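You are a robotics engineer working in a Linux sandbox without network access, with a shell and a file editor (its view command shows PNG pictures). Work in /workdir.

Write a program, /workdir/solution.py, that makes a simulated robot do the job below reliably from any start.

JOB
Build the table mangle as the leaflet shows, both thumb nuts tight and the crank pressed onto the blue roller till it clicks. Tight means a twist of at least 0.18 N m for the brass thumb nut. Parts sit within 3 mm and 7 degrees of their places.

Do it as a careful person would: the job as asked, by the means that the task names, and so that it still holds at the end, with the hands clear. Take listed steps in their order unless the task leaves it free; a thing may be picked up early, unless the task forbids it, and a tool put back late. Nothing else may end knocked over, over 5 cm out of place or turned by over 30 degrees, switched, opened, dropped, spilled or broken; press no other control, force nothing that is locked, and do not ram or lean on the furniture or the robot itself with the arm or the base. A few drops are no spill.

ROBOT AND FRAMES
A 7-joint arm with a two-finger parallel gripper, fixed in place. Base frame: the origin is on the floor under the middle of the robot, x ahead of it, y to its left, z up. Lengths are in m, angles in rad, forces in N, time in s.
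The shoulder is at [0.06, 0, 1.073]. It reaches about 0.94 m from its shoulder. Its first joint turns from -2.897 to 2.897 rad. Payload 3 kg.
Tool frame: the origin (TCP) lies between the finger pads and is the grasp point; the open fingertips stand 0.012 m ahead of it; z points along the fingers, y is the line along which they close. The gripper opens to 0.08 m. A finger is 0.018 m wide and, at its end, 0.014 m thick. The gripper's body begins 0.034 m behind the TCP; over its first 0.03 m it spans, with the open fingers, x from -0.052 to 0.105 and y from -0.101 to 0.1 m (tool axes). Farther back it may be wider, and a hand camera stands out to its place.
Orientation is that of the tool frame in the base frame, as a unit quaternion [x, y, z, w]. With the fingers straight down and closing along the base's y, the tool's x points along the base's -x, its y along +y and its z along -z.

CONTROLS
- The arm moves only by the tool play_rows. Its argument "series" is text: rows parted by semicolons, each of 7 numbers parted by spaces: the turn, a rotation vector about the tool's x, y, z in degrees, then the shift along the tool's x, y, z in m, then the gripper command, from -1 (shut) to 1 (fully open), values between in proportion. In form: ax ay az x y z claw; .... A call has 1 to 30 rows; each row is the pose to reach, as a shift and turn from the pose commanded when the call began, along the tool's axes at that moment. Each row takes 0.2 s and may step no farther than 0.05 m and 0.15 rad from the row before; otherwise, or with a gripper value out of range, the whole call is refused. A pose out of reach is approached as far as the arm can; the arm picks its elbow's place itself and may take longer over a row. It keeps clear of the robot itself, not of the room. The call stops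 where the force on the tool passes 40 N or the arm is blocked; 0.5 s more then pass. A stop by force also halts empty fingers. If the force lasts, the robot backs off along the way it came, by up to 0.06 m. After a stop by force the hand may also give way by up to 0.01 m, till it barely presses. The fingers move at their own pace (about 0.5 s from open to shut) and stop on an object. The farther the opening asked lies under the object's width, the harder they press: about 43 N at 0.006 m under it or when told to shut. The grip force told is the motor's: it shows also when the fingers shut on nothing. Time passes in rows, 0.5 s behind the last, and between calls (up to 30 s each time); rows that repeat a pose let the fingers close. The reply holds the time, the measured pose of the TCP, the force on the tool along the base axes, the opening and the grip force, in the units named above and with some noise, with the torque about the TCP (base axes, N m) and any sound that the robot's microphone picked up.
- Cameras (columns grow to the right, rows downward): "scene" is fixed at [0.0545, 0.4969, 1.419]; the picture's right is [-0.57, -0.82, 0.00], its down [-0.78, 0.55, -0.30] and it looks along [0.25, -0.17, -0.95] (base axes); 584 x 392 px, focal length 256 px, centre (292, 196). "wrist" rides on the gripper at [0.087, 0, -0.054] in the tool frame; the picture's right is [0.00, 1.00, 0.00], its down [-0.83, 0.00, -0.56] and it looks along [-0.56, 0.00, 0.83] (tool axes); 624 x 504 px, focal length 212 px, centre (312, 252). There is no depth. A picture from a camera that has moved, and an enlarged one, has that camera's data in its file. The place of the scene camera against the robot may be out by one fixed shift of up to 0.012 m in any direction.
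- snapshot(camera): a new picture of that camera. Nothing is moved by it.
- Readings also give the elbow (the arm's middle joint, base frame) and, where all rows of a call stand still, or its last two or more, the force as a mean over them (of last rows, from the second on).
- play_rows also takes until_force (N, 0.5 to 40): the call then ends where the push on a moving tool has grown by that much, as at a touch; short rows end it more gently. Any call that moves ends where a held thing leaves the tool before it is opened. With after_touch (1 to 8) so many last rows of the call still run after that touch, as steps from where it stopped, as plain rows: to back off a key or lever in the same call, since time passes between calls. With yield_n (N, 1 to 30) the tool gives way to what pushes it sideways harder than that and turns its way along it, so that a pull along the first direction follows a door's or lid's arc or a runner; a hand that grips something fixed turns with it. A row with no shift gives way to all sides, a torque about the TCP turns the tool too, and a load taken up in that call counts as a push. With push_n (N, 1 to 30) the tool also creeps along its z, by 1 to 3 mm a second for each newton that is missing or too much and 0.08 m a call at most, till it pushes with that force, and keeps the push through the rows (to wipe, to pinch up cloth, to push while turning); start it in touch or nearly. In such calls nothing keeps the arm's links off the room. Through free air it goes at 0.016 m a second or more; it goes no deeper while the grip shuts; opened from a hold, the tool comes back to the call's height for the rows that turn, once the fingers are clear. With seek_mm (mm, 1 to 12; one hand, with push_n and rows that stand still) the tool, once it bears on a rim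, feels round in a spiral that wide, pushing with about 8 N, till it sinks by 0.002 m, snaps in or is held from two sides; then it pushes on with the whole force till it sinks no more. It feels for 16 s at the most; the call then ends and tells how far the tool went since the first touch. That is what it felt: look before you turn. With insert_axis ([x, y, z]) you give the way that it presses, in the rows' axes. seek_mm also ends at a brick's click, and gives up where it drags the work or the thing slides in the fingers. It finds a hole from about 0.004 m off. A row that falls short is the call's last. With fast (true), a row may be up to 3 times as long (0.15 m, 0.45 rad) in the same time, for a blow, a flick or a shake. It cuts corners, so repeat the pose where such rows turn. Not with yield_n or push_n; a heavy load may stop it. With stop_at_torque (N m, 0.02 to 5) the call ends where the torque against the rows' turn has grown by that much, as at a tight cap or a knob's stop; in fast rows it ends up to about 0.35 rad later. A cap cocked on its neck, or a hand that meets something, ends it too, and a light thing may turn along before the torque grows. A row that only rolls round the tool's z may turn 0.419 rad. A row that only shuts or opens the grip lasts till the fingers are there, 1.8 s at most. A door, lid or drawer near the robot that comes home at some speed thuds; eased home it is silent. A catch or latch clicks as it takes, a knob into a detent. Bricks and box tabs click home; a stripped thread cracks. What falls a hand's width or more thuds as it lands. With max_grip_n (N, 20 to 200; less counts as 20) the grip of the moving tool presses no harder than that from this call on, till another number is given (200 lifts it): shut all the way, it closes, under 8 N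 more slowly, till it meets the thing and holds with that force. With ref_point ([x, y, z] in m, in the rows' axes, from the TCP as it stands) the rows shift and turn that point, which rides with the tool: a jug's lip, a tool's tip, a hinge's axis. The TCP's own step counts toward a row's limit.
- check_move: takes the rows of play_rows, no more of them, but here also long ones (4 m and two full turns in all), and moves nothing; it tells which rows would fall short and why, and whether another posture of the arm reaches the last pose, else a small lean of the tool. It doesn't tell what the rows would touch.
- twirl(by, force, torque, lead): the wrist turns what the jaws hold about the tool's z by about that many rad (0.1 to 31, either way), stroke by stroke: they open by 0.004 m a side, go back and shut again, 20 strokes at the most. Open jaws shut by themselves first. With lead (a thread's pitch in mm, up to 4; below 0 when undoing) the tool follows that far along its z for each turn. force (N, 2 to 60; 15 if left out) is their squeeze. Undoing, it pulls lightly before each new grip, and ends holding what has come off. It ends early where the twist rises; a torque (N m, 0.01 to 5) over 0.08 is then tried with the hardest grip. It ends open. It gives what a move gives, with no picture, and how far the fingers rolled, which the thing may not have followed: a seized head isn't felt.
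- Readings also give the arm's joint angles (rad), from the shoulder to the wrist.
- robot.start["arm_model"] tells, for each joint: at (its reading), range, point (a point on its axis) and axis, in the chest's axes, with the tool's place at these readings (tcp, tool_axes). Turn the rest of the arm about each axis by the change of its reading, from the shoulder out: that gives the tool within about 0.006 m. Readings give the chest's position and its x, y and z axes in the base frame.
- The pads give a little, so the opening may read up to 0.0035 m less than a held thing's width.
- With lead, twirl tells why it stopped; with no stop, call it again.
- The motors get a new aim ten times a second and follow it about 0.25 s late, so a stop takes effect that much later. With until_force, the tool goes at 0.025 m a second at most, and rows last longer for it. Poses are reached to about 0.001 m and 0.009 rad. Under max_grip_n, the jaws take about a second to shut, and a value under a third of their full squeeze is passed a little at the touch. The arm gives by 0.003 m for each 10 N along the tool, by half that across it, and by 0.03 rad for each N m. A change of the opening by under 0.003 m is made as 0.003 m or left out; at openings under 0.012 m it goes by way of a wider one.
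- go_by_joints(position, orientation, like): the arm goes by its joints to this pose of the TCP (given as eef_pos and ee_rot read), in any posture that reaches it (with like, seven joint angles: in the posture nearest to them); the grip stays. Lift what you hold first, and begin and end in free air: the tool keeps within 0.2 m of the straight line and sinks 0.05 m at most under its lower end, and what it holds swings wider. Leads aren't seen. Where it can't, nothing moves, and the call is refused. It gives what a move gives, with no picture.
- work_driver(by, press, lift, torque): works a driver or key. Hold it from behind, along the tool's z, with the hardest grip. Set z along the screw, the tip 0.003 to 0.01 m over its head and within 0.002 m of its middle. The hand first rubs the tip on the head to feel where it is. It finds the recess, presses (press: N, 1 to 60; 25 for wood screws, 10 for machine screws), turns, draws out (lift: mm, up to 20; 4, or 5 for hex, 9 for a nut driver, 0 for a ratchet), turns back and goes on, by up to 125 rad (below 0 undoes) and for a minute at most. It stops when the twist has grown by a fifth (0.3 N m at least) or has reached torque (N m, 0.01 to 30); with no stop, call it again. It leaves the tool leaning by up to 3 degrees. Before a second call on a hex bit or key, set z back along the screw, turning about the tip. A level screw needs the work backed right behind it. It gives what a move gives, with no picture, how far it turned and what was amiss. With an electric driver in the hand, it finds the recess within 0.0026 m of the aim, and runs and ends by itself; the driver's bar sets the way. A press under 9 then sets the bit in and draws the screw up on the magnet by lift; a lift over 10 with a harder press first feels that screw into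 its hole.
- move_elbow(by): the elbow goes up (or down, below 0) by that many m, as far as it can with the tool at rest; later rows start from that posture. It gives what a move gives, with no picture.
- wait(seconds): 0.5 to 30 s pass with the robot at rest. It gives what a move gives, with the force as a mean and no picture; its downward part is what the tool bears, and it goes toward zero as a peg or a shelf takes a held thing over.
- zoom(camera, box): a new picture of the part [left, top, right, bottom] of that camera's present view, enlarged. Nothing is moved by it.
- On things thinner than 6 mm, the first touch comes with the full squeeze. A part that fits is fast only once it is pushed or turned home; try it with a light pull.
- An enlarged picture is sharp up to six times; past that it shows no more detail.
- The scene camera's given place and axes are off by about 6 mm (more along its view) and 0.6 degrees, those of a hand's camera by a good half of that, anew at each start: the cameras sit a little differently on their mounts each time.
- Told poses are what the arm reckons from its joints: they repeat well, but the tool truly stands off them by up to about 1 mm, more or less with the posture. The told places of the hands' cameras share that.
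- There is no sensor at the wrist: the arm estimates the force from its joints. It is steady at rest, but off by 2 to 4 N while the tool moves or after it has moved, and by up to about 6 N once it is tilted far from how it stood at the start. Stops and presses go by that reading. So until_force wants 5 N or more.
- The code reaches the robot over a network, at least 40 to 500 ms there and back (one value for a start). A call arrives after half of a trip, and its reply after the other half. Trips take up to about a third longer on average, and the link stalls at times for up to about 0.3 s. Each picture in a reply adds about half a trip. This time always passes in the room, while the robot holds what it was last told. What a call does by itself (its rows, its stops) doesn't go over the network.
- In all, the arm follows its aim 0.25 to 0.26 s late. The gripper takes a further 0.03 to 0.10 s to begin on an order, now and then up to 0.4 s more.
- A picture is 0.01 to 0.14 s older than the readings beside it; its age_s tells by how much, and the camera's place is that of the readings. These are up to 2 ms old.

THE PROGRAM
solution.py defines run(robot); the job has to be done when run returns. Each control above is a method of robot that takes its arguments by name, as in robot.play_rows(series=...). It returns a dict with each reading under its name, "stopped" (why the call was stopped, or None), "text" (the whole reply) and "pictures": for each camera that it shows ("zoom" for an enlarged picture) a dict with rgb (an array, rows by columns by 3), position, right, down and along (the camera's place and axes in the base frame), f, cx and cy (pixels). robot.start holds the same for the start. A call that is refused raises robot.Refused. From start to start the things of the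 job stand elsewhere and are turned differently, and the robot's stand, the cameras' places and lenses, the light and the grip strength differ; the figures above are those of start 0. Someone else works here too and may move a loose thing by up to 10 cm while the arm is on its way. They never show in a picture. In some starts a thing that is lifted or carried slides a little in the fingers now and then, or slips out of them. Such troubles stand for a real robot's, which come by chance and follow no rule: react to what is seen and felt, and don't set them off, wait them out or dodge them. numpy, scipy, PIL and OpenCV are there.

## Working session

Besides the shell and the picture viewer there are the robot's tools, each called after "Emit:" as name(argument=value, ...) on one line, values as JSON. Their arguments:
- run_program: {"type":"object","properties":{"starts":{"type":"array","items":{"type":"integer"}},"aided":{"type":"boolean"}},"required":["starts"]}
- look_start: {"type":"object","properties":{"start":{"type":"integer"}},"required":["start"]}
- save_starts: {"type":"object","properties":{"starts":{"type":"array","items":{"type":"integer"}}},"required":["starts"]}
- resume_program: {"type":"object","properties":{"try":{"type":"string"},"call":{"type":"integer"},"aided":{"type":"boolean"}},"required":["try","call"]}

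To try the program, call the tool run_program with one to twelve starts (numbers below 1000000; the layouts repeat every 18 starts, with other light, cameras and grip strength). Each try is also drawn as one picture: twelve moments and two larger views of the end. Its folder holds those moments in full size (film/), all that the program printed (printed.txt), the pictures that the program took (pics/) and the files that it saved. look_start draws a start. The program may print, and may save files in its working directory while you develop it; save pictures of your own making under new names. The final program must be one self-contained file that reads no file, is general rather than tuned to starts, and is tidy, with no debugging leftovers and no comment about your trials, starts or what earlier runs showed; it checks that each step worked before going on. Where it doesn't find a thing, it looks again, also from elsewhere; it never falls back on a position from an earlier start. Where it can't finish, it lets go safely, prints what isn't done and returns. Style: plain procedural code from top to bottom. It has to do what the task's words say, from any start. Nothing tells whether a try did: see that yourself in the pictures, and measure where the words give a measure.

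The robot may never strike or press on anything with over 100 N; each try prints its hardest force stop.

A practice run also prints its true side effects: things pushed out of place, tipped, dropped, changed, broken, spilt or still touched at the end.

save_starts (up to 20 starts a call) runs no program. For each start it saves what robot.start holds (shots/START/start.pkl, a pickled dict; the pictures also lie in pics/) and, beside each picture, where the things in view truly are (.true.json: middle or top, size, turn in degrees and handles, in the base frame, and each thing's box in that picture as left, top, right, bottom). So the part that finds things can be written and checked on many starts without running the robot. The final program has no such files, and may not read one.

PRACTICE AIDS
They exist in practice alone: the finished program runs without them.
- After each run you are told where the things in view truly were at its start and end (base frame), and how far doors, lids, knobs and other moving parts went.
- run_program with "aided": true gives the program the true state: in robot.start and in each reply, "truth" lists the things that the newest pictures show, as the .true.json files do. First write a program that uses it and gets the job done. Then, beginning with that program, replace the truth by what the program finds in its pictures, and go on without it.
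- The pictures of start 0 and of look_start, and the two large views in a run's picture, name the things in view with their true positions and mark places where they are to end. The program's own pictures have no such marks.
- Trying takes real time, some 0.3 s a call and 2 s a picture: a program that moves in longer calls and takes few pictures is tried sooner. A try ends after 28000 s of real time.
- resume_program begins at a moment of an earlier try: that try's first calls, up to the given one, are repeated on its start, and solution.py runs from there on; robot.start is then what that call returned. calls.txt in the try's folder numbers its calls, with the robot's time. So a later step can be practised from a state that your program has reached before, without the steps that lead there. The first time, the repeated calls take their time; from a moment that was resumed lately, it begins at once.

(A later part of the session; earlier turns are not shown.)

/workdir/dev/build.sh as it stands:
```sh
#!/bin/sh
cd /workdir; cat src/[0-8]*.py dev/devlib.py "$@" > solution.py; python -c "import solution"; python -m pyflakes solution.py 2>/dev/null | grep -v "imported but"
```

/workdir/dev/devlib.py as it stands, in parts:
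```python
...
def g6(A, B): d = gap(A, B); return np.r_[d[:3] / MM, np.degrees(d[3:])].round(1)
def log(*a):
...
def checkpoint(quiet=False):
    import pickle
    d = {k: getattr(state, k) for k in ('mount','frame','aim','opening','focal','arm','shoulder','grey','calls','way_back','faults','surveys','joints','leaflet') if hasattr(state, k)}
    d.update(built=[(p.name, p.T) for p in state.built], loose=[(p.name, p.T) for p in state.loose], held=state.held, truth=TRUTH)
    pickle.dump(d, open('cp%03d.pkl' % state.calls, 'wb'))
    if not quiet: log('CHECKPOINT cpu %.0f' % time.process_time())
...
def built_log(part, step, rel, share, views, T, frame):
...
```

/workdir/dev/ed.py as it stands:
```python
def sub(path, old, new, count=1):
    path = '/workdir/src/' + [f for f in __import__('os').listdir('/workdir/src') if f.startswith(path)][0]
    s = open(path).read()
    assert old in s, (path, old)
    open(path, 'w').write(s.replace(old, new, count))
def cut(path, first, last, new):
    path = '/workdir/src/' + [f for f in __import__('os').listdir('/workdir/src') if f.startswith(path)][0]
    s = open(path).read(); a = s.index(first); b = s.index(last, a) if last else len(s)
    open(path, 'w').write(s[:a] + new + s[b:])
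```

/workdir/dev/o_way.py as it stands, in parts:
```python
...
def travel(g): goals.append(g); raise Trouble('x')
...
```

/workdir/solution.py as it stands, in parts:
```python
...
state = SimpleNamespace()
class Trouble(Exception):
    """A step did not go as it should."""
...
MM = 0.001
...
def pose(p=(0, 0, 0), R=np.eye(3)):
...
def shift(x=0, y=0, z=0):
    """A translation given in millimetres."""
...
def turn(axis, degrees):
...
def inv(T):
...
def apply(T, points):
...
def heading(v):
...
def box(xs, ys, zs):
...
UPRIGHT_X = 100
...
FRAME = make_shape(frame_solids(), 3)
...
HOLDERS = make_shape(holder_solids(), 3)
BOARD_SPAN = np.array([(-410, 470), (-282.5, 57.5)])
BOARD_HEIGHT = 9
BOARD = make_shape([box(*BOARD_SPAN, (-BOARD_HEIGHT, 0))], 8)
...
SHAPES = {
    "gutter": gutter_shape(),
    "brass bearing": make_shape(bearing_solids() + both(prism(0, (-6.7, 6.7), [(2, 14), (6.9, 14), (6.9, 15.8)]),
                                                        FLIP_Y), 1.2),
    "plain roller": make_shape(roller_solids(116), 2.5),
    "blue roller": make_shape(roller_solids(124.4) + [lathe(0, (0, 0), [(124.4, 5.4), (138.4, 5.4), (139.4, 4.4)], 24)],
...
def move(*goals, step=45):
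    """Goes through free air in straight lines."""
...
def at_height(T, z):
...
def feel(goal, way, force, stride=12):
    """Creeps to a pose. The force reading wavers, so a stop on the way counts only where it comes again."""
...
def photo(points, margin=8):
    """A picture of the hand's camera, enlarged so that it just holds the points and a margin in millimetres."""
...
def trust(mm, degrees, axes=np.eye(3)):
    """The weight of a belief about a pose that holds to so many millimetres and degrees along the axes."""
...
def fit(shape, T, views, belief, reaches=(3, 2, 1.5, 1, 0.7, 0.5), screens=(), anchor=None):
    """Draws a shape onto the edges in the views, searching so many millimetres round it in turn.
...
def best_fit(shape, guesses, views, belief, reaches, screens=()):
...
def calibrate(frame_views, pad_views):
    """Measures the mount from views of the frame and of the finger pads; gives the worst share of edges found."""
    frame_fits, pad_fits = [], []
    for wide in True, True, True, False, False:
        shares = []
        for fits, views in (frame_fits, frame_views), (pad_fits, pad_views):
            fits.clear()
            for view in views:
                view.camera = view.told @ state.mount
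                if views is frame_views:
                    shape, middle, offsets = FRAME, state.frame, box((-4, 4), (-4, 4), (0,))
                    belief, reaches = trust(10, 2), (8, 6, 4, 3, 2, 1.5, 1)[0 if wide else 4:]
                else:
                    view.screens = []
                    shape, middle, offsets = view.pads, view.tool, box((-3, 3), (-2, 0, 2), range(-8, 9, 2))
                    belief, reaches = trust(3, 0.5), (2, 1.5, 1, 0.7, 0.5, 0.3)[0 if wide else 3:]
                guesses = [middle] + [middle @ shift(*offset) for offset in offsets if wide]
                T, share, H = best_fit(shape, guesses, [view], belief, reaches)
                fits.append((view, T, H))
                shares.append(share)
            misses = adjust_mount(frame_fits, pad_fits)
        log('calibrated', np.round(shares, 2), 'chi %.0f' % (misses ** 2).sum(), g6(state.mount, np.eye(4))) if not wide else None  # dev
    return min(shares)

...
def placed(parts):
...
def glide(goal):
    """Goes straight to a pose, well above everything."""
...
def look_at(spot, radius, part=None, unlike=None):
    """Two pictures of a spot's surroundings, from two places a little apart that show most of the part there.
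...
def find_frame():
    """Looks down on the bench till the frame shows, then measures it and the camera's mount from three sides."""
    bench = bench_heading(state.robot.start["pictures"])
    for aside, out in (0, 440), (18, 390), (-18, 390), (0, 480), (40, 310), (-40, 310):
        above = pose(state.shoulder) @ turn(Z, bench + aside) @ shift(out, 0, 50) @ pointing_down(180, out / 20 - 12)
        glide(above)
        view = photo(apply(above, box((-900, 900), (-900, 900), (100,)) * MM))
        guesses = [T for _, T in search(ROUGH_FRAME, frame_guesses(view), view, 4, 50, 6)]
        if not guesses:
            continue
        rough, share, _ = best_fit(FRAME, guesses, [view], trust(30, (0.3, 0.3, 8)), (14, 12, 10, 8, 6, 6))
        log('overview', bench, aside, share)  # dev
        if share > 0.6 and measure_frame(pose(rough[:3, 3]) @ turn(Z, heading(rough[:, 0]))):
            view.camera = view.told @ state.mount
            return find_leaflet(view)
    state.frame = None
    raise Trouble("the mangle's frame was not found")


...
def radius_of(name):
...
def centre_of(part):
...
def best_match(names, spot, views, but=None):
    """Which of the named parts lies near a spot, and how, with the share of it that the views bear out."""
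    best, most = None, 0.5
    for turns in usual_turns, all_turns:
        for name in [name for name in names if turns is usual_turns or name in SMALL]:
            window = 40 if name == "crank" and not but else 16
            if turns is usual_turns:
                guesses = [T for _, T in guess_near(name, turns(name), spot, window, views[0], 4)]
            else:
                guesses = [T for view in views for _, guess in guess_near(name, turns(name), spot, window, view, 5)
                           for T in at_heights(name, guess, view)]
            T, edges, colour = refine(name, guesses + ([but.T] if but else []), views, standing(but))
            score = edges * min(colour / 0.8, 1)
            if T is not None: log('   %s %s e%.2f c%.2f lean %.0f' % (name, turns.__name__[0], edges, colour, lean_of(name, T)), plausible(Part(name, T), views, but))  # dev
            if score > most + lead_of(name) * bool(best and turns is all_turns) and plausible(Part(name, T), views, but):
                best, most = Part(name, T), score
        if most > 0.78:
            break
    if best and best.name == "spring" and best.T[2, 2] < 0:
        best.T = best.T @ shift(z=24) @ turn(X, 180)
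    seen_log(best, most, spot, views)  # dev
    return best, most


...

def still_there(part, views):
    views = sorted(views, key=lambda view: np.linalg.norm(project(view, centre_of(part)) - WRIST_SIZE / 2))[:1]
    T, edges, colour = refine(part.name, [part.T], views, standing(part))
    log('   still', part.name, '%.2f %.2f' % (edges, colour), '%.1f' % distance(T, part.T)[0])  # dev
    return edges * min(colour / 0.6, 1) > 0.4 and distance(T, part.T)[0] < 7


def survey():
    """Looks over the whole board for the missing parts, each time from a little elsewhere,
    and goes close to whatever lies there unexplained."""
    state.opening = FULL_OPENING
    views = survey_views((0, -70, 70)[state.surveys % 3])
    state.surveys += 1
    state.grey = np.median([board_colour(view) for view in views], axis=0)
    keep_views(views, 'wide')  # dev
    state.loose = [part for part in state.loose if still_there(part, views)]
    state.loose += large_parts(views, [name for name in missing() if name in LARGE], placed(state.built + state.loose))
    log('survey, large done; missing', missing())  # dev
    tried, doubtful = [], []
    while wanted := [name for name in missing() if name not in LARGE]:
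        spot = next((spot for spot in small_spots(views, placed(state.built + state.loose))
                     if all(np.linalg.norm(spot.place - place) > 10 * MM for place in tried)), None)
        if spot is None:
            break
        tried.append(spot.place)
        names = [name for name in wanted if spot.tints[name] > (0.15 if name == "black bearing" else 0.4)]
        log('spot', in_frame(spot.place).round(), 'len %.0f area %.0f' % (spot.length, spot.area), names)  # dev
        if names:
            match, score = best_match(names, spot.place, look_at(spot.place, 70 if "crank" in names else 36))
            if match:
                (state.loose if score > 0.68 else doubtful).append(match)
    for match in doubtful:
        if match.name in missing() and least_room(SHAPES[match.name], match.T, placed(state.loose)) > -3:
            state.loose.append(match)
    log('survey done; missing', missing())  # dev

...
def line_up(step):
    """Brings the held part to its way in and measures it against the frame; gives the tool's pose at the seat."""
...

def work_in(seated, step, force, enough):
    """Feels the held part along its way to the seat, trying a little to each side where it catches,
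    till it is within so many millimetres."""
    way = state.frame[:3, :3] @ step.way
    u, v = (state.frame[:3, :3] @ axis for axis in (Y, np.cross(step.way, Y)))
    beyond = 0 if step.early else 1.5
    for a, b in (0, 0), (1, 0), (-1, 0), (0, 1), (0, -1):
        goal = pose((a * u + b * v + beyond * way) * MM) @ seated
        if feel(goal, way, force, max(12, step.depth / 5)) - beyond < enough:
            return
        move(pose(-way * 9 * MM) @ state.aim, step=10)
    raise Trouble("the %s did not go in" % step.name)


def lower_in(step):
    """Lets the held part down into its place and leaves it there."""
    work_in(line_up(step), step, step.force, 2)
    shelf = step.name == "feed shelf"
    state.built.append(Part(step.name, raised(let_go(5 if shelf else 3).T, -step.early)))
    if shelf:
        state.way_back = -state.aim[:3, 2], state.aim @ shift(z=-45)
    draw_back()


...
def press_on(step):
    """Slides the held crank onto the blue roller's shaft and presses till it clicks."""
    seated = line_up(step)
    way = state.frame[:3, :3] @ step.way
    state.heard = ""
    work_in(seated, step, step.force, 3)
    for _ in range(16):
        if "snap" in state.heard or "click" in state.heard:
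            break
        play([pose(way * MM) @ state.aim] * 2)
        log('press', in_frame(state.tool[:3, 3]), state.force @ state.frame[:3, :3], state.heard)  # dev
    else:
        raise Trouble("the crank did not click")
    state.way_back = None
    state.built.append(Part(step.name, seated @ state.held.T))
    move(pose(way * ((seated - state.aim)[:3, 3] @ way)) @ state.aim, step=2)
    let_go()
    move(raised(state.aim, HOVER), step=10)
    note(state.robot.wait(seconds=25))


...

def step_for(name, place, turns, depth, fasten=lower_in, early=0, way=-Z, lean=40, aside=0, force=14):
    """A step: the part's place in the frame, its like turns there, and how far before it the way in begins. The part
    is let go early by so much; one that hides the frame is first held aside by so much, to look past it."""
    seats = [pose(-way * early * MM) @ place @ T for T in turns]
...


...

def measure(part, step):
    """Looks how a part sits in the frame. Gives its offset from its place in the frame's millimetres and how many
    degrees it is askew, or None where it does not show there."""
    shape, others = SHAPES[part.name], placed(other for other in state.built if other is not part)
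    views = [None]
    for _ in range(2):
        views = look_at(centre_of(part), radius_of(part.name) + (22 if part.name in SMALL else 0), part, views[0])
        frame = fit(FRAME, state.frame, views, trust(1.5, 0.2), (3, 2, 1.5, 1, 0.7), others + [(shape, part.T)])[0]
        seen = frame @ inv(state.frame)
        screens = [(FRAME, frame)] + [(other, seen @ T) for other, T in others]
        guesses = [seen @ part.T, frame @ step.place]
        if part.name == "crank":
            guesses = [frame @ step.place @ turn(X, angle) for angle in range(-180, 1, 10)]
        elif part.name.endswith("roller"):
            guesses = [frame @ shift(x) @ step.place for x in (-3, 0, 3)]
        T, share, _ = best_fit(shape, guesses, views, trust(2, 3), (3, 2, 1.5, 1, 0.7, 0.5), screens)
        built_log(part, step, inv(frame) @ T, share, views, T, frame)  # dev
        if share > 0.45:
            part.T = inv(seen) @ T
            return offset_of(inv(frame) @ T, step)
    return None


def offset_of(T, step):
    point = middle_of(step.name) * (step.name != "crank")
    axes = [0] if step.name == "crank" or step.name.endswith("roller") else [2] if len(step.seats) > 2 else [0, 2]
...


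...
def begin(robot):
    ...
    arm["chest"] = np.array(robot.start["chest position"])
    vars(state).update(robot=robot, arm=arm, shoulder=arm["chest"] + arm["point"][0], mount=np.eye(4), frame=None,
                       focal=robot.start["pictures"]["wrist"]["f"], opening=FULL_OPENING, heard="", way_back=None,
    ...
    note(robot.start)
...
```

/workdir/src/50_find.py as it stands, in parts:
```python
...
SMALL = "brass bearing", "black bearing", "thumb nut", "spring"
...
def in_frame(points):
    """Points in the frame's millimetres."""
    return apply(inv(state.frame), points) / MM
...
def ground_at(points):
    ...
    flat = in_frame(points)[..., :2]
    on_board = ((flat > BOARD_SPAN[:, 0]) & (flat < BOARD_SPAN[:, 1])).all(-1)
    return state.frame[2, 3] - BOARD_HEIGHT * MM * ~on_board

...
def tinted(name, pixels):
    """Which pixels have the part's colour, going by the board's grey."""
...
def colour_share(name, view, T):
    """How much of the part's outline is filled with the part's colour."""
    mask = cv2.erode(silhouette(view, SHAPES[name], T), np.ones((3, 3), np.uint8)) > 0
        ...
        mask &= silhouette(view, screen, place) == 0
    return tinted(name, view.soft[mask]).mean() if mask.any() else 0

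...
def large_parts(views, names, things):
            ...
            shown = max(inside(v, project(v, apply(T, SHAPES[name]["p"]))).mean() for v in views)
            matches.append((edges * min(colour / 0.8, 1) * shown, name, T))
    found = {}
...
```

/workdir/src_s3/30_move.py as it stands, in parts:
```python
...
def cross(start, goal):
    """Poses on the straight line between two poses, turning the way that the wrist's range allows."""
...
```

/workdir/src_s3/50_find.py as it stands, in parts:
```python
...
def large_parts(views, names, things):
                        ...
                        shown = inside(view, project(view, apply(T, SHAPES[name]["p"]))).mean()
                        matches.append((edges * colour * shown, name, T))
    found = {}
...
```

View /workdir/dev/t.png

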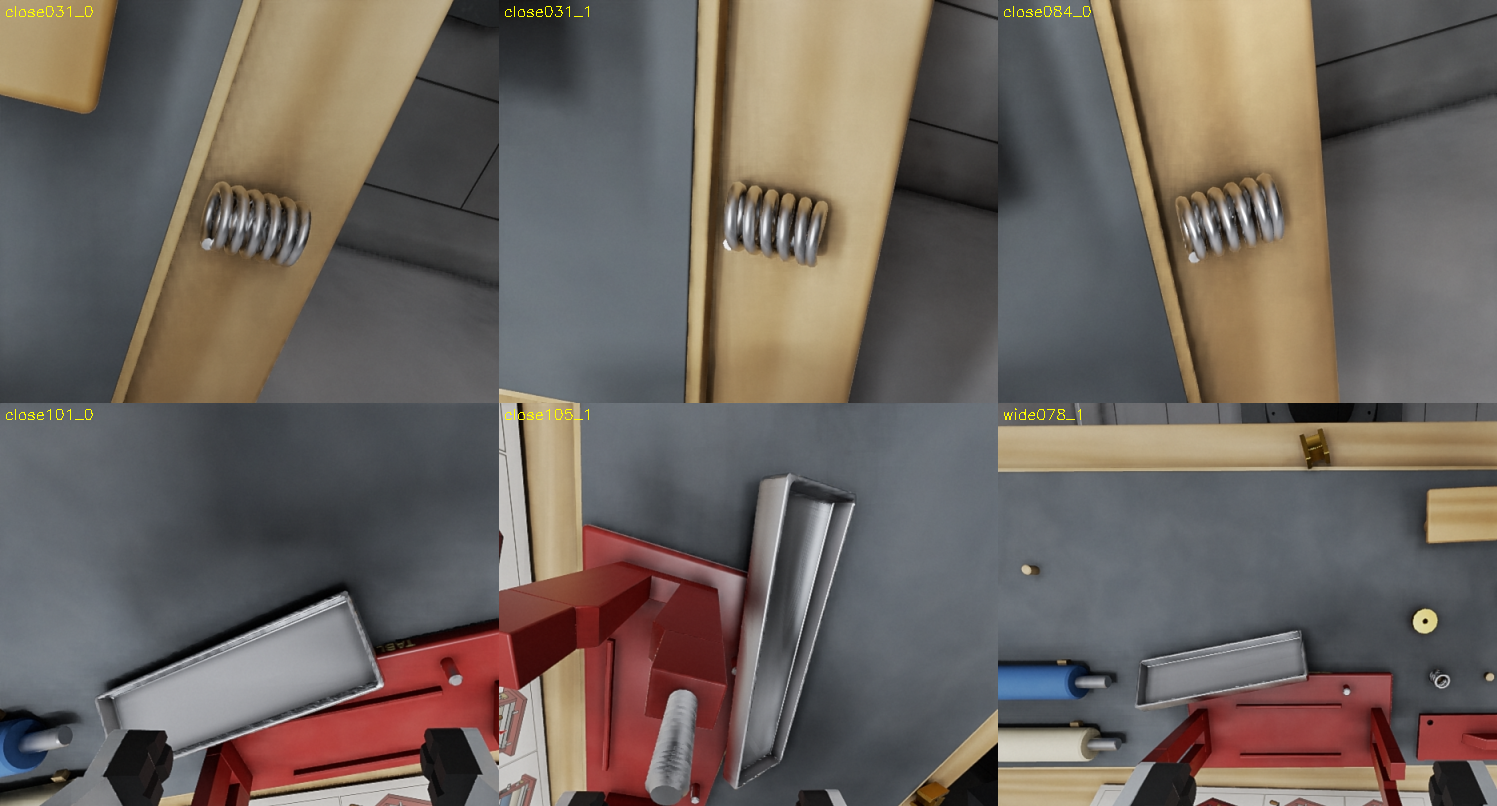

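```bash
cd /workdir && grep -n "state.frame\|in_frame" src/[4-8]*.py | grep -v "# dev" | cut -c1-170
```

```text
src/45_frame.py:38:        mount, frame = nudge(np.eye(4), d[:6]), nudge(state.frame, d[6:])
src/45_frame.py:43:    state.mount, state.frame = nudge(np.eye(4), d[:6]), nudge(state.frame, d[6:])
src/45_frame.py:57:                    shape, middle, offsets = FRAME, state.frame, box((-4, 4), (-4, 4), (0,))
src/50_find.py:10:def in_frame(points):
src/50_find.py:12:    return apply(inv(state.frame), points) / MM
src/50_find.py:21:    flat = in_frame(points)[..., :2]
src/50_find.py:23:    return state.frame[2, 3] - BOARD_HEIGHT * MM * ~on_board
src/50_find.py:48:    pixels = project(view, apply(state.frame, box(range(-390, 460, 15), range(-265, -60, 15), (0,)) * MM))
src/50_find.py:78:    return view.f * MM / (view.camera[2, 3] - state.frame[2, 3])
src/50_find.py:84:    x, y, _ = np.moveaxis(in_frame(rays_to_height(view, pixels, state.frame[2, 3])), -1, 0)
src/50_find.py:88:    for shape, T in [(FRAME, state.frame), (HOLDERS, state.frame), *view.screens, *things]:
src/50_find.py:98:    return rays_to_height(view, np.argwhere(mask)[:, ::-1] + 0.5, state.frame[2, 3] + 8 * MM)
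src/50_find.py:135:                found = guess_near(name, usual_turns(name), np.array([x, y, state.frame[2, 3]]), 50, view, 2)
src/55_room.py:25:    return [(shape, state.frame) for shape in (BOARD, TABLE, BASKETS, *WALLS)] + state.leaflet
src/55_room.py:35:        (FRAME, state.frame), (HOLDERS, state.frame)]
src/55_room.py:93:    for z in lowest, *np.arange(lowest + 0.02, max(lowest + 0.07, state.frame[2, 3] + 0.36), 0.02):
src/55_room.py:108:    return [at_height(out @ shift(mm), state.frame[2, 3] + height * MM) @ pointing_down(yaw)
src/60_look.py:73:    state.frame = None
src/60_look.py:99:    state.frame = rough
src/60_look.py:105:    guesses = [state.frame @ shift(x, y, -BOARD_HEIGHT) @ turn(Z, yaw)
src/60_look.py:110:                               [(FRAME, state.frame)])
src/60_look.py:115:        glide(state.frame @ shift(aside, -120, 330) @ pointing_down(-90, 10))
src/60_look.py:116:        view = photo(apply(state.frame, box((-400, 450), (0, 300), (0, 260)) * MM))
src/60_look.py:123:    for x in sorted((-270, 30, 320), reverse=bool(in_frame(state.tool[:3, 3])[0] > 30)):
src/60_look.py:124:        tools = [state.frame @ shift(x * inward + aside, y, 360) @ pointing_down(-90, tilt) @ pose(-CAMERA[:3, 3])
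src/60_look.py:127:        views.append(photo(apply(state.frame, box((x - 225, x + 225), (-335, 110), (0,)) * MM), 0))
src/70_grip.py:106:    tools = [[state.frame @ pose(step.way * back * MM) @ seat @ inv(held) for back in (0, -step.depth / 2, -step.depth)]
src/70_grip.py:230:    spots = apply(state.frame, box(range(-350, 420, 30), range(-240, 0, 30), (0,)) * MM)
src/70_grip.py:248:        if (ground_at(extent(part.name, part.T)).min() == state.frame[2, 3] and in_reach(raised(tool, 2 * HOVER))
src/70_grip.py:289:        part = min(parts, key=lambda part: lean_of(part.name, part.T) // 5 - 0.01 * in_frame(centre_of(part))[0] / 100)
src/80_build.py:11:    view = photo(apply(state.frame, points * MM), 6)
src/80_build.py:13:    T, share, _ = fit(FRAME, state.frame, [view], trust(0.7, 0.1), (2.5, 2, 1.5, 1, 0.7, 0.7), screens)
src/80_build.py:15:    return T if share > 0.4 else state.frame
src/80_build.py:32:            travel(state.frame @ shift(y=-step.aside) @ way_in @ inv(held.T))
src/80_build.py:34:        travel(state.frame @ way_in @ inv(held.T))
src/80_build.py:38:            state.way_back = -state.frame[:3, :3] @ step.way, state.aim
src/80_build.py:46:    way = state.frame[:3, :3] @ step.way
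src/80_build.py:47:    u, v = (state.frame[:3, :3] @ axis for axis in (Y, np.cross(step.way, Y)))
src/80_build.py:115:    way = state.frame[:3, :3] @ step.way
src/80_build.py:164:        frame = fit(FRAME, state.frame, views, trust(1.5, 0.2), (3, 2, 1.5, 1, 0.7), others + [(shape, part.T)])[0]
src/80_build.py:165:        seen = frame @ inv(state.frame)
src/80_build.py:190:    z, width = in_frame(part.T[:3, 3])[2], 22 if by_hub else 38
src/80_build.py:192:    tools = [state.frame @ shift(x, 0, z) @ pointing_down(yaw, tilt) for x, yaw, tilt in places]
src/80_build.py:199:    move(pose(state.frame[:3, 0] * mm * MM) @ state.aim, step=1)
src/80_build.py:269:    travel(state.frame @ shift(0, -170, 280) @ pointing_down(-90))
src/80_build.py:296:        if state.frame is not None:
```

```bash
cd /workdir && sed -i 's/state\.frame/state.board/g' src/50_find.py && sed -i 's/in_frame(/on_board(/g' src/*.py dev/devlib.py dev/o_way.py && python - <<'E'
exec(open('dev/ed.py').read())
sub('50','''"""Points in the frame's millimetres."""''','''"""Points in millimetres on the work board, counted from where the frame stood at first."""''')
sub('50','''    on_board = ((flat > BOARD_SPAN[:, 0]) & (flat < BOARD_SPAN[:, 1])).all(-1)
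    return state.board[2, 3] - BOARD_HEIGHT * MM * ~on_board''','''    within = ((flat > BOARD_SPAN[:, 0]) & (flat < BOARD_SPAN[:, 1])).all(-1)
    return state.board[2, 3] - BOARD_HEIGHT * MM * ~within''')
sub('50','[(FRAME, state.board), (HOLDERS','[(FRAME, state.frame), (HOLDERS')
sub('50','''    return tinted(name, view.soft[mask]).mean() if mask.any() else 0''','''    share = tinted(name, view.soft[mask]).mean() if mask.any() else 0
    return min(1, share / (0.55 if name == "spring" else 0.8))''')
sub('50','''"""How much of the part's outline is filled with the part's colour."""''','''"""How well the part's outline is filled with its colour; a spring mirrors much of what is round it."""''')
sub('50','edges * min(colour / 0.8, 1) * shown','edges * colour * shown')
sub('65','score = edges * min(colour / 0.8, 1)','score = edges * colour')
sub('65','edges * min(colour / 0.6, 1) > 0.4','edges * min(colour / 0.75, 1) > 0.4')
sub('55','return [(shape, state.frame) for shape in (BOARD','return [(shape, state.board) for shape in (BOARD')
sub('55','(HOLDERS, state.frame)]','(HOLDERS, state.board)]')
sub('55','state.frame[2, 3] + 0.36','state.board[2, 3] + 0.36')
sub('55','state.frame[2, 3] + height','state.board[2, 3] + height')
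sub('60','''            view.camera = view.told @ state.mount
''','''            state.board, view.camera = state.frame, view.told @ state.mount
''')
sub('60','''    state.frame = None
    raise Trouble("the mangle''','''    raise Trouble("the mangle''')
sub('60','guesses = [state.frame @ shift(x, y, -BOARD_HEIGHT)','guesses = [state.board @ shift(x, y, -BOARD_HEIGHT)')
sub('60','glide(state.frame @ shift(aside','glide(state.board @ shift(aside')
sub('60','photo(apply(state.frame, box((-400','photo(apply(state.board, box((-400')
sub('60','tools = [state.frame @ shift(x * inward','tools = [state.board @ shift(x * inward')
sub('60','photo(apply(state.frame, box((x - 225','photo(apply(state.board, box((x - 225')
sub('70','spots = apply(state.frame','spots = apply(state.board')
sub('70','.min() == state.frame[2, 3]','.min() == state.board[2, 3]')
sub('80','travel(state.frame @ shift(0, -170, 280)','travel(state.board @ shift(0, -170, 280)')
sub('80','if state.frame is not None:','if state.leaflet:')
sub('80','mount=np.eye(4), frame=None,','mount=np.eye(4),')
sub('65','def still_there(part, views):','''def follow_frame(views, reaches, mm):
    """The frame stands loose on the board. Where the views show that it has slid by more than so many millimetres,
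    it and all that is in it are taken to stand there."""
    T, share, _ = fit(FRAME, state.frame, views, trust((6, 6, 0.7), (0.1, 0.1, 3)), reaches, placed(state.built + state.loose))
    slid = at_height(pose(T[:3, 3]) @ turn(Z, heading(T[:, 0])), state.frame[2, 3]) @ inv(state.frame)
    ends = apply(state.frame, box((-UPRIGHT_X, UPRIGHT_X), (0,), (0,)) * MM)
    if share > 0.5 and np.abs(apply(slid, ends) - ends).max() > mm * MM:
        log('FRAME MOVED %.2f' % share, g6(inv(state.board) @ slid @ state.frame, np.eye(4)))  # dev
        state.frame = slid @ state.frame
        for part in state.built:
            part.T = slid @ part.T
    return T


def still_there(part, views):''')
sub('65','''    state.loose = [part for part in state.loose if still_there(part, views)]
''','''    follow_frame(views, (9, 7, 5, 4, 3, 3), 3)
    state.loose = [part for part in state.loose if still_there(part, views)]
''')
cut('80','def measure(part, step):','def offset_of','''def measure(part, step):
    """Looks how a part sits in the frame. Gives its offset from its place in the frame's millimetres and how many
    degrees it is askew, or None where it does not show there."""
    views = [None]
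    for _ in range(2):
        views = look_at(centre_of(part), radius_of(part.name) + (22 if part.name in SMALL else 0), part, views[0])
        frame = follow_frame(views, (4, 3, 2, 1.5, 1, 0.7), 2)
        seen = frame @ inv(state.frame)
        screens = [(FRAME, frame)] + [(SHAPES[other.name], seen @ other.T) for other in state.built if other is not part]
        guesses, belief = [seen @ part.T, frame @ step.place], trust(2, 3)
        if part.name == "crank":
            guesses = [frame @ step.place @ turn(X, angle) for angle in range(-180, 1, 10)]
        elif part.name.endswith("roller"):
            guesses = [frame @ shift(x) @ step.place for x in (-3, 0, 3)]
        elif part.name == "spring":
            guesses, belief = [frame @ shift(z=z) @ step.place for z in (0, 10)], trust((2, 2, 0.03), 3)
        T, share, _ = best_fit(SHAPES[part.name], guesses, views, belief, (3, 2, 1.5, 1, 0.7, 0.5), screens)
        built_log(part, step, inv(frame) @ T, share, views, T, frame)  # dev
        if share > 0.45:
            part.T = inv(seen) @ T
            return offset_of(inv(frame) @ T, step)
    return None


''')
cut('80','def work_in(','def lower_in','''def work_in(seated, step, enough):
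    """Feels the held part along its way to the seat till it is within so many millimetres. Where it catches, it is
    tried a little to each side, first to the side that it is pushed to."""
    way = state.frame[:3, :3] @ step.way
    sides = np.array([Y, np.cross(step.way, Y)]) @ state.frame[:3, :3].T
    beyond = 0 if step.early else 1.5
    for k, aside in enumerate([(0, 0), (1, 0), (-1, 0), (1.8, 0), (0, 1), (0, -1), (-1.8, 0)]):
        goal = pose((aside @ sides + beyond * way) * MM) @ seated
        if k:
            move(pose(-way * (left + 5) * MM) @ goal, step=5)
        left = feel(goal, way, step.force, max(12, step.depth / 5))
        if left - beyond < enough:
            log('WENT IN', step.name, k, ((aside @ sides) @ state.frame[:3, :3]).round(1), 'tool x', (state.aim[:3, 0] @ state.frame[:3, :3]).round(1)) if k else None  # dev
            return
        if not k:
            sides *= np.where(sides @ state.force < 0, -1, 1)[:, None]
        move(pose(-way * (left + 5) * MM) @ goal, step=10)
    raise Trouble("the %s did not go in" % step.name)


''')
sub('80','work_in(line_up(step), step, step.force, 2)','work_in(line_up(step), step, 2)')
sub('80','work_in(seated, step, step.force, 3)','work_in(seated, step, 3)')
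sub('80','aside=0, force=14):','aside=0, force=11):')
E
sed -i "s/'joints','leaflet')/'joints','leaflet','board')/" dev/devlib.py; dev/build.sh; grep -n "def follow_frame" -A3 solution.py | head; ls runs | wc -l; du -sh runs/* | sort -h | tail -3
```

```text
1224:def follow_frame(views, reaches, mm):
1225-    """The frame stands loose on the board. Where the views show that it has slid by more than so many millimetres,
1226-    it and all that is in it are taken to stand there."""
1227-    T, share, _ = fit(FRAME, state.frame, views, trust((6, 6, 0.7), (0.1, 0.1, 3)), reaches, placed(state.built + state.loose))
59
43M	runs/006_start7
43M	runs/027_start2
52M	runs/027_start0
```

Emit:
run_program(starts=[4,7,13,14], aided=true)

```text
start 4: the program ran to its end; ended at 454 s after 184 calls; force stops 0; side effects: none; picture: runs/030_start4/film.png
truly, at the start (base frame, m): table mangle frame middle [0.342, 0.525, 0.808], turned -45.0 degrees; mangle gutter middle [0.219, 0.403, 0.737], turned -45.0 degrees; plain roller middle [0.58, 0.318, 0.748], turned -133.0 degrees; drive roller middle [0.535, 0.257, 0.748], turned -137.0 degrees; brass bearing middle [0.168, 0.317, 0.736], turned -53.0 degrees; black bearing middle [-0.046, 0.552, 0.741], turned 113.0 degrees; coil spring middle [0.184, 0.608, 0.741], turned -45.0 degrees; brass bearing middle [0.134, 0.525, 0.736], turned -39.0 degrees; black bearing middle [-0.068, 0.694, 0.741], turned 109.0 degrees; coil spring middle [0.003, 0.479, 0.741], turned 11.0 degrees; mangle top bar middle [0.17, 0.728, 0.742], turned -45.0 degrees; feed shelf middle [0.1, 0.415, 0.757], turned -36.0 degrees; brass thumb nut middle [0.054, 0.563, 0.737], turned -52.0 degrees; brass thumb nut middle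 [-0.057, 0.616, 0.737], turned -64.0 degrees; black roller crank middle [0.448, 0.264, 0.739], turned 146.0 degrees; grey work board middle [0.29, 0.431, 0.732], turned -45.0 degrees
truly, at the end (base frame, m): table mangle frame middle [0.342, 0.525, 0.808], turned -45.0 degrees; mangle gutter middle [0.259, 0.45, 0.752], turned -82.0 degrees; plain roller middle [0.58, 0.318, 0.748], turned -133.0 degrees; drive roller middle [0.535, 0.257, 0.748], turned -137.0 degrees; brass bearing middle [0.168, 0.317, 0.736], turned -53.0 degrees; black bearing middle [-0.011, 0.607, 0.741], turned 110.0 degrees; coil spring middle [0.184, 0.608, 0.741], turned -45.0 degrees; brass bearing middle [0.134, 0.525, 0.736], turned -39.0 degrees; black bearing middle [-0.068, 0.694, 0.741], turned 109.0 degrees; coil spring middle [0.003, 0.479, 0.741], turned 11.0 degrees; mangle top bar middle [0.17, 0.728, 0.742], turned -45.0 degrees; feed shelf middle [0.1, 0.415, 0.757], turned -36.0 degrees; brass thumb nut middle [0.054, 0.563, 0.737], turned -52.0 degrees; brass thumb nut middle [-0.057, 0.616, 0.737], turned -64.0 degrees; black roller crank middle [0.448, 0.264, 0.739], turned 146.0 degrees; grey work board middle [0.29, 0.431, 0.732], turned -45.0 degrees
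Trying again: the gutter has slipped out of the fingers.
Trying again: the gutter is no longer where it was.
Trying again: the gutter is no longer where it was.
Trying again: the gutter is no longer where it was.
Trying again: the gutter is no longer where it was.
Trying again: the gutter is no longer where it was.
Trying again: the gutter is no longer where it was.
Trying again: the gutter is no longer where it was.
Not done: the gutter could not be fitted; still to be fitted: gutter, brass bearing, brass bearing, plain roller, blue roller, black bearing, black bearing, spring, spring, top bar, thumb nut, thumb nut, crank, feed shelf.

start 7: the program ran to its end; ended at 1457 s after 608 calls; force stops 0; side effects: none; picture: runs/030_start7/film.png
truly, at the start (base frame, m): table mangle frame middle [0.663, -0.001, 0.808], turned -91.0 degrees; mangle gutter middle [0.49, 0.002, 0.737], turned -91.0 degrees; plain roller middle [0.68, -0.316, 0.748], turned -179.0 degrees; drive roller middle [0.605, -0.326, 0.748], turned 177.0 degrees; brass bearing middle [0.489, 0.314, 0.736], turned -149.0 degrees; black bearing middle [0.573, 0.304, 0.741], turned -174.0 degrees; coil spring middle [0.613, 0.17, 0.741], turned -91.0 degrees; brass bearing middle [0.416, -0.032, 0.736], turned 89.0 degrees; black bearing middle [0.527, 0.134, 0.741], turned 66.0 degrees; coil spring middle [0.446, 0.379, 0.741], turned -155.0 degrees; mangle top bar middle [0.731, 0.244, 0.742], turned -91.0 degrees; feed shelf middle [0.496, 0.232, 0.757], turned 179.0 degrees; brass thumb nut middle [0.614, 0.367, 0.737], turned 87.0 degrees; brass thumb nut middle [0.415, 0.105, 0.737], turned -57.0 degrees; black roller crank middle [0.477, -0.264, 0.739], turned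 -3.0 degrees; grey work board middle [0.559, -0.029, 0.732], turned -91.0 degrees
truly, at the end (base frame, m): table mangle frame middle [0.663, -0.001, 0.808], turned -91.0 degrees; mangle gutter middle [0.673, -0.004, 0.749], turned -91.0 degrees; plain roller middle [0.672, -0.001, 0.78], turned -1.0 degrees; drive roller middle [0.672, -0.014, 0.818], turned 179.0 degrees; brass bearing middle [0.67, -0.102, 0.766], turned 89.0 degrees; black bearing middle [0.669, -0.101, 0.837], turned -91.0 degrees; brass bearing middle [0.674, 0.099, 0.766], turned -90.0 degrees; black bearing middle [0.674, 0.098, 0.837], turned 89.0 degrees; mangle top bar middle [0.672, -0.002, 0.876], turned 89.0 degrees; feed shelf middle [0.432, -0.007, 0.757], turned -84.0 degrees; brass thumb nut middle [0.65, -0.101, 0.879], turned -12.0 degrees; brass thumb nut middle [0.694, 0.098, 0.879], turned -54.0 degrees; black roller crank middle [0.671, -0.158, 0.79], turned -1.0 degrees; grey work board middle [0.56, -0.029, 0.732], turned -91.0 degrees
Trying again: the hand has no room to put the gutter in as it holds it.
Trying again: the spring does not lie in the hand as it should.
Trying again: no clear way was found.
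Trying again: no clear way was found.
Trying again: no clear way was found.
Trying again: no clear way was found.
Trying again: no clear way was found.
Trying again: no clear way was found.
Trying again: no clear way was found.
Trying again: no clear way was found.
Not done: a thumb nut did not get tight; the feed shelf could not be fitted; still to be fitted: feed shelf.

start 13: the program ran to its end; ended at 1503 s after 609 calls; force stops 0; side effects: none; picture: runs/030_start13/film.png
truly, at the start (base frame, m): table mangle frame middle [0.448, 0.561, 0.808], turned -45.0 degrees; mangle gutter middle [0.368, 0.385, 0.737], turned 142.0 degrees; plain roller middle [0.686, 0.354, 0.748], turned -133.0 degrees; drive roller middle [0.641, 0.292, 0.748], turned -137.0 degrees; brass bearing middle [0.448, 0.426, 0.736], turned -62.0 degrees; black bearing middle [0.24, 0.522, 0.741], turned 99.0 degrees; coil spring middle [0.29, 0.643, 0.741], turned -45.0 degrees; brass bearing middle [0.194, 0.74, 0.736], turned 59.0 degrees; black bearing middle [0.115, 0.53, 0.741], turned 52.0 degrees; coil spring middle [0.337, 0.537, 0.741], turned 96.0 degrees; mangle top bar middle [0.276, 0.764, 0.742], turned -45.0 degrees; feed shelf middle [0.059, 0.649, 0.757], turned -25.0 degrees; brass thumb nut middle [0.199, 0.461, 0.737], turned 171.0 degrees; brass thumb nut middle [0.14, 0.796, 0.737], turned 67.0 degrees; black roller crank middle [0.301, 0.356, 0.739], turned -42.0 degrees; grey work board middle [0.396, 0.467, 0.732], turned -45.0 degrees
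truly, at the end (base frame, m): table mangle frame middle [0.448, 0.56, 0.808], turned -45.0 degrees; mangle gutter middle [0.454, 0.566, 0.749], turned 135.0 degrees; plain roller middle [0.453, 0.566, 0.78], turned 45.0 degrees; drive roller middle [0.463, 0.558, 0.818], turned -135.0 degrees; brass bearing middle [0.383, 0.637, 0.766], turned 134.0 degrees; black bearing middle [0.384, 0.637, 0.837], turned 135.0 degrees; brass bearing middle [0.524, 0.496, 0.766], turned 134.0 degrees; black bearing middle [0.523, 0.496, 0.837], turned 135.0 degrees; mangle top bar middle [0.454, 0.567, 0.876], turned -45.0 degrees; feed shelf middle [0.312, 0.369, 0.757], turned -36.0 degrees; brass thumb nut middle [0.398, 0.652, 0.879], turned 147.0 degrees; brass thumb nut middle [0.51, 0.481, 0.879], turned -51.0 degrees; black roller crank middle [0.567, 0.458, 0.79], turned 45.0 degrees; grey work board middle [0.396, 0.467, 0.732], turned -45.0 degrees; mangle leaflet middle [0.587, 0.736, 0.853], turned -54.0 degrees
Trying again: the top bar is no longer where it was.
Trying again: no clear way was found.
Trying again: no clear way was found.
Trying again: no clear way was found.
Trying again: no clear way was found.
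Trying again: no clear way was found.
Trying again: no clear way was found.
Trying again: no clear way was found.
Trying again: no clear way was found.
Not done: the feed shelf could not be fitted; still to be fitted: feed shelf.

start 14: the program ran to its end; ended at 307 s after 81 calls; force stops 0; side effects: wr pan is still touched; picture: runs/030_start14/film.png
truly, at the start (base frame, m): table mangle frame middle [0.373, 0.483, 0.808], turned -44.0 degrees; mangle gutter middle [0.252, 0.359, 0.737], turned -44.0 degrees; plain roller middle [0.614, 0.278, 0.748], turned -132.0 degrees; drive roller middle [0.569, 0.216, 0.748], turned -136.0 degrees; brass bearing middle [0.212, 0.315, 0.736], turned 78.0 degrees; black bearing middle [-0.038, 0.566, 0.741], turned -94.0 degrees; coil spring middle [0.215, 0.564, 0.741], turned -44.0 degrees; brass bearing middle [-0.049, 0.636, 0.736], turned 178.0 degrees; black bearing middle [0.053, 0.53, 0.741], turned -113.0 degrees; mangle top bar middle [0.2, 0.684, 0.742], turned -44.0 degrees; feed shelf middle [0.103, 0.398, 0.757], turned -54.0 degrees; brass thumb nut middle [0.04, 0.715, 0.737], turned -19.0 degrees; brass thumb nut middle [0.083, 0.694, 0.737], turned -44.0 degrees; black roller crank middle [0.353, 0.361, 0.739], turned -45.0 degrees; grey work board middle [0.323, 0.388, 0.732], turned -44.0 degrees; mangle leaflet middle [0.554, 0.642, 0.853], turned -49.0 degrees
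truly, at the end (base frame, m): table mangle frame middle [0.373, 0.483, 0.808], turned -44.0 degrees; mangle gutter middle [0.324, 0.354, 0.848], turned 147.0 degrees; plain roller middle [0.614, 0.278, 0.748], turned -132.0 degrees; drive roller middle [0.569, 0.216, 0.748], turned -136.0 degrees; brass bearing middle [0.212, 0.315, 0.736], turned 78.0 degrees; black bearing middle [-0.038, 0.566, 0.741], turned -94.0 degrees; coil spring middle [0.215, 0.564, 0.741], turned -44.0 degrees; brass bearing middle [-0.049, 0.636, 0.736], turned 178.0 degrees; black bearing middle [0.053, 0.53, 0.741], turned -113.0 degrees; mangle top bar middle [0.2, 0.684, 0.742], turned -44.0 degrees; feed shelf middle [0.103, 0.398, 0.757], turned -54.0 degrees; brass thumb nut middle [0.04, 0.715, 0.737], turned -19.0 degrees; brass thumb nut middle [0.083, 0.694, 0.737], turned -44.0 degrees; black roller crank middle [0.353, 0.361, 0.739], turned -45.0 degrees; grey work board middle [0.323, 0.388, 0.732], turned -44.0 degrees; mangle leaflet middle [0.554, 0.642, 0.853], turned -49.0 degrees
Trying again: the hand has no room to put the gutter in as it holds it.
Trying again: no clear way was found.
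Trying again: no clear way was found.
Trying again: no clear way was found.
Trying again: no clear way was found.
Trying again: no clear way was found.
Trying again: no clear way was found.
Trying again: no clear way was found.
Not done: the gutter could not be fitted; no clear way was found; still to be fitted: gutter, brass bearing, brass bearing, plain roller, blue roller, black bearing, black bearing, spring, spring, top bar, thumb nut, thumb nut, crank, feed shelf.
```

```bash
cd /workdir && cat > dev/lg.sh <<'E'
#!/bin/sh
# usage: lg.sh rundir first last : log lines of calls first..last without the noise
awk -v a=${2:-0} -v b=${3:-99999} '{n=substr($1,2)+0} n>=a&&n<=b' /workdir/runs/$1/log.txt | grep -v "^\[[0-9]*\]    \(still\|brass\|black\|spring\|thumb\|crank\|gutter\|plain\|blue\|top\|feed\)\|CHECKPOINT\|TEXT stopped in row [0-9]*: the force on the tool changed" | sed 's/stopped in row .*tool  /STOP /' | cut -c1-${4:-170}
E
chmod +x dev/lg.sh; cat > dev/rp.sh <<'E'
#!/bin/sh
# usage: rp.sh rundir first last : replies
awk -v a=$2 -v b=$3 '$1>=a&&$1<=b' /workdir/runs/$1/replies.txt | sed 's/| ee_rot[^|]*//; s/| elbow.*chest axes: \[\[[^|]*//; s/play_rows //' | cut -c1-${4:-330}
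E
chmod +x dev/rp.sh; dev/lg.sh 030_start4 55 85; dev/rp.sh 030_start4 62 70; echo; dev/lg.sh 030_start14 55 90 | uniq | head -30;
```

```text
[59] match None 0.50 [221.  -1.   8.] None truth plain roller T90 [-76.7  58.8 -10.5]
[59] survey done; missing ['black bearing']
[63] match gutter 0.91 [   0. -183.    7.] lean 0 truth gutter T0 [-0.3  0.7 -0.2]
[63] grip gutter [-31   0  18] [0. 1. 0.] tilt 0 69.4
[65] hover fit 0.92 [ 1.1 -0.9  0.   0.2  0.  -0. ]
[67] feel 30.0 left -0.4 F [-0.5  1.2 -0.8] None [ 0.1 -0.1 -0.4  0.1 -0.2 -0. ]
[68] gripped w 55.2 of 55.4 F [-0.6  1.6 -0.9] [ 0.1 -0.1 -0.3 -0.1 -0.2  0.1]
[69] in hand 0.61/0.69 w 55.2 [ 0.3 -0.  -0.3  0.   0.   0.1] [ 2.1  0.  -0.6 -0.1  0.   0.2]
[70] seat room 1.0
[71]    TEXT heard: thud | stopped in row 12: the held thing left the tool; the commanded pose is now the measured one
[71] TROUBLE the gutter has slipped out of the fingers
[77]    large gutter 0.74 [269.  24.   9.]
[77] survey, large done; missing ['black bearing']
[77] spot [  -5. -116.    8.] len 198 area 3025 ['black bearing']
[81] match None 0.50 [  -5. -116.    8.] None truth gutter T10 [  3.3   4.  -14.5]
[81] spot [  73. -155.    8.] len 55 area 450 ['black bearing']
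[85] match None 0.50 [  73. -155.    8.] None truth gutter T10 [ 30.5 -78.5 -14.5]
[85] spot [-310. -201.    8.] len 29 area 361 ['black bearing']
62 {} t: 198.2 | eef_pos: [0.2357, 0.4518, 0.853] | ft_force: [-0.3, 1.7, 0.9] | ft_torque: [-0.29, -0.01, 0.23] | grip_width: 0.08 | finger_force: 0.1 | joint angles: [1.319, 0.218, -0.113, 2.45, 0.051, 0.478, 1.161] 
63 zoom {'camera': 'wrist', 'box': [26, 8, 417, 325]} 
64 {} t: 205.9 | eef_pos: [0.241, 0.3815, 0.7855] | ft_force: [0.8, -0.1, -1.0] | ft_torque: [0.06, 0.02, 0.23] | grip_width: 0.0691 | finger_force: 0.1 | joint angles: [1.028, 0.302, 0.077, 2.627, -0.119, 0.213, -1.14] 
65 zoom {'camera': 'wrist', 'box': [171, 164, 443, 384]} 
66 {} t: 207.3 | eef_pos: [0.2415, 0.381, 0.7773] | ft_force: [0.2, 0.3, -0.9] | ft_torque: [-0.07, 0.02, 0.3] | grip_width: 0.0691 | finger_force: 0.1 | joint angles: [1.031, 0.33, 0.068, 2.621, -0.127, 0.192, -1.134] 
67 {'until_force': 8} t: 209.5 | eef_pos: [0.2418, 0.3807, 0.7471] | ft_force: [-0.5, 1.2, -0.8] | ft_torque: [-0.07, 0.07, 0.3] | grip_width: 0.0691 | finger_force: 0.0 | joint angles: [1.056, 0.431, 0.038, 2.592, -0.154, 0.119, -1.114] 
68 {} t: 211.1 | eef_pos: [0.2418, 0.3807, 0.7472] | ft_force: [-0.6, 1.6, -0.9] | mean force: [-0.55, 1.28, -0.48] | ft_torque: [-0.12, 0.06, 0.27] | grip_width: 0.0552 | finger_force: 35.1 | joint angles: [1.056, 0.431, 0.038, 2.592, -0.154, 0.119, -1.114] 
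69 zoom {'camera': 'wrist', 'box': [141, 177, 466, 440]} 
70 {} t: 213.6 | eef_pos: [0.2418, 0.381, 0.7856] | ft_force: [0.8, 1.0, -1.1] | ft_torque: [-0.11, 0.13, 0.15] | grip_width: 0.0552 | finger_force: 35.0 | joint angles: [1.014, 0.302, 0.086, 2.628, -0.134, 0.213, -1.131] 

[58] match gutter 0.93 [   0. -182.    8.] lean 0 truth gutter T0 [ 0.3 -1.  -0.6]
[58] grip gutter [-31   0  18] [0. 1. 0.] tilt 0 69.4
[60] hover fit 0.92 [ 0.8 -0.6 -0.3  0.1  0.  -0.1]
[62] feel 30.0 left -0.0 F [ 0.1 -1.3  0.1] None [-1.2 -0.2 -0.  -0.1  0.2 -0.1]
[63] gripped w 55.4 of 55.4 F [ 0.  -0.9  0.5] [-0.9  0.6  0.1  0.1  0.2 -0.1]
[64] in hand 0.66/0.69 w 55.4 [ 0.3  0.1 -0.6  0.  -0.3  0. ] [ 0.7  0.1 -1.1 -0.1 -0.2  0. ]
[65] seat room 0.4
[65] TROUBLE the hand has no room to put the gutter in as it holds it
[65] put down gutter [ -21.47 -172.45   17.74] tilt 0 lean 0 tested 1
[65] DETOUR [ 1.07  0.27 -0.05  2.7   0.09  0.17 -1.43] [  32.4  -182.01   56.12] [ -21.47 -172.45   37.74] 14.958502839771471
[66] DETOUR [ 1.11  0.1  -0.11  2.6   0.02  0.44 -0.02] [  23.95 -141.73  130.03] [ -21.47 -172.45   37.74] 14.958502839771471
[67] TROUBLE no clear way was found
[67] put down gutter [ -21.47 -172.45   17.74] tilt 0 lean 0 tested 1
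[67] DETOUR [ 1.07  0.11 -0.06  2.6   0.02  0.44  1.55] [  23.95 -141.73  130.03] [ -21.47 -172.45   37.74] 14.958502839771471
[68] DETOUR [ 1.09  0.11 -0.09  2.6   0.02  0.44 -0.02] [  23.95 -141.73  130.03] [ -21.47 -172.45   37.74] 14.958502839771471
[69] TROUBLE no clear way was found
[69] put down gutter [ -21.47 -172.45   17.74] tilt 0 lean 0 tested 1
[69] DETOUR [ 1.06  0.1  -0.05  2.6   0.02  0.44  1.55] [  23.95 -141.73  130.03] [ -21.47 -172.45   37.74] 14.958502839771471
[70] DETOUR [ 1.21  0.11 -0.2   2.6   0.05  0.44 -0.02] [  23.95 -141.73  130.03] [ -21.47 -172.45   37.74] 14.958502839771471
[71] TROUBLE no clear way was found
[71] put down gutter [ -21.47 -172.45   17.74] tilt 0 lean 0 tested 1
[71] DETOUR [ 1.04  0.1  -0.04  2.6   0.02  0.44  1.56] [  23.95 -141.73  130.03] [ -21.47 -172.45   37.74] 14.958502839771471
[72] DETOUR [ 1.19  0.1  -0.18  2.6   0.04  0.44 -0.03] [  23.95 -141.73  130.03] [ -21.47 -172.45   37.74] 14.958502839771471
[73] TROUBLE no clear way was found
[73] put down gutter [ -21.47 -172.45   17.74] tilt 0 lean 0 tested 1
[73] DETOUR [ 1.02  0.1  -0.02  2.6   0.01  0.44  1.56] [  23.95 -141.73  130.03] [ -21.47 -172.45   37.74] 14.958502839771471
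[74] DETOUR [ 1.15  0.1  -0.15  2.6   0.04  0.44 -0.02] [  23.95 -141.73  130.03] [ -21.47 -172.45   37.74] 14.958502839771471
[75] TROUBLE no clear way was found
[75] put down gutter [ -21.47 -172.45   17.74] tilt 0 lean 0 tested 1
[75] DETOUR [ 1.13  0.11 -0.12  2.6   0.03  0.44  1.54] [  23.95 -141.73  130.03] [ -21.47 -172.45   37.74] 14.958502839771471
```

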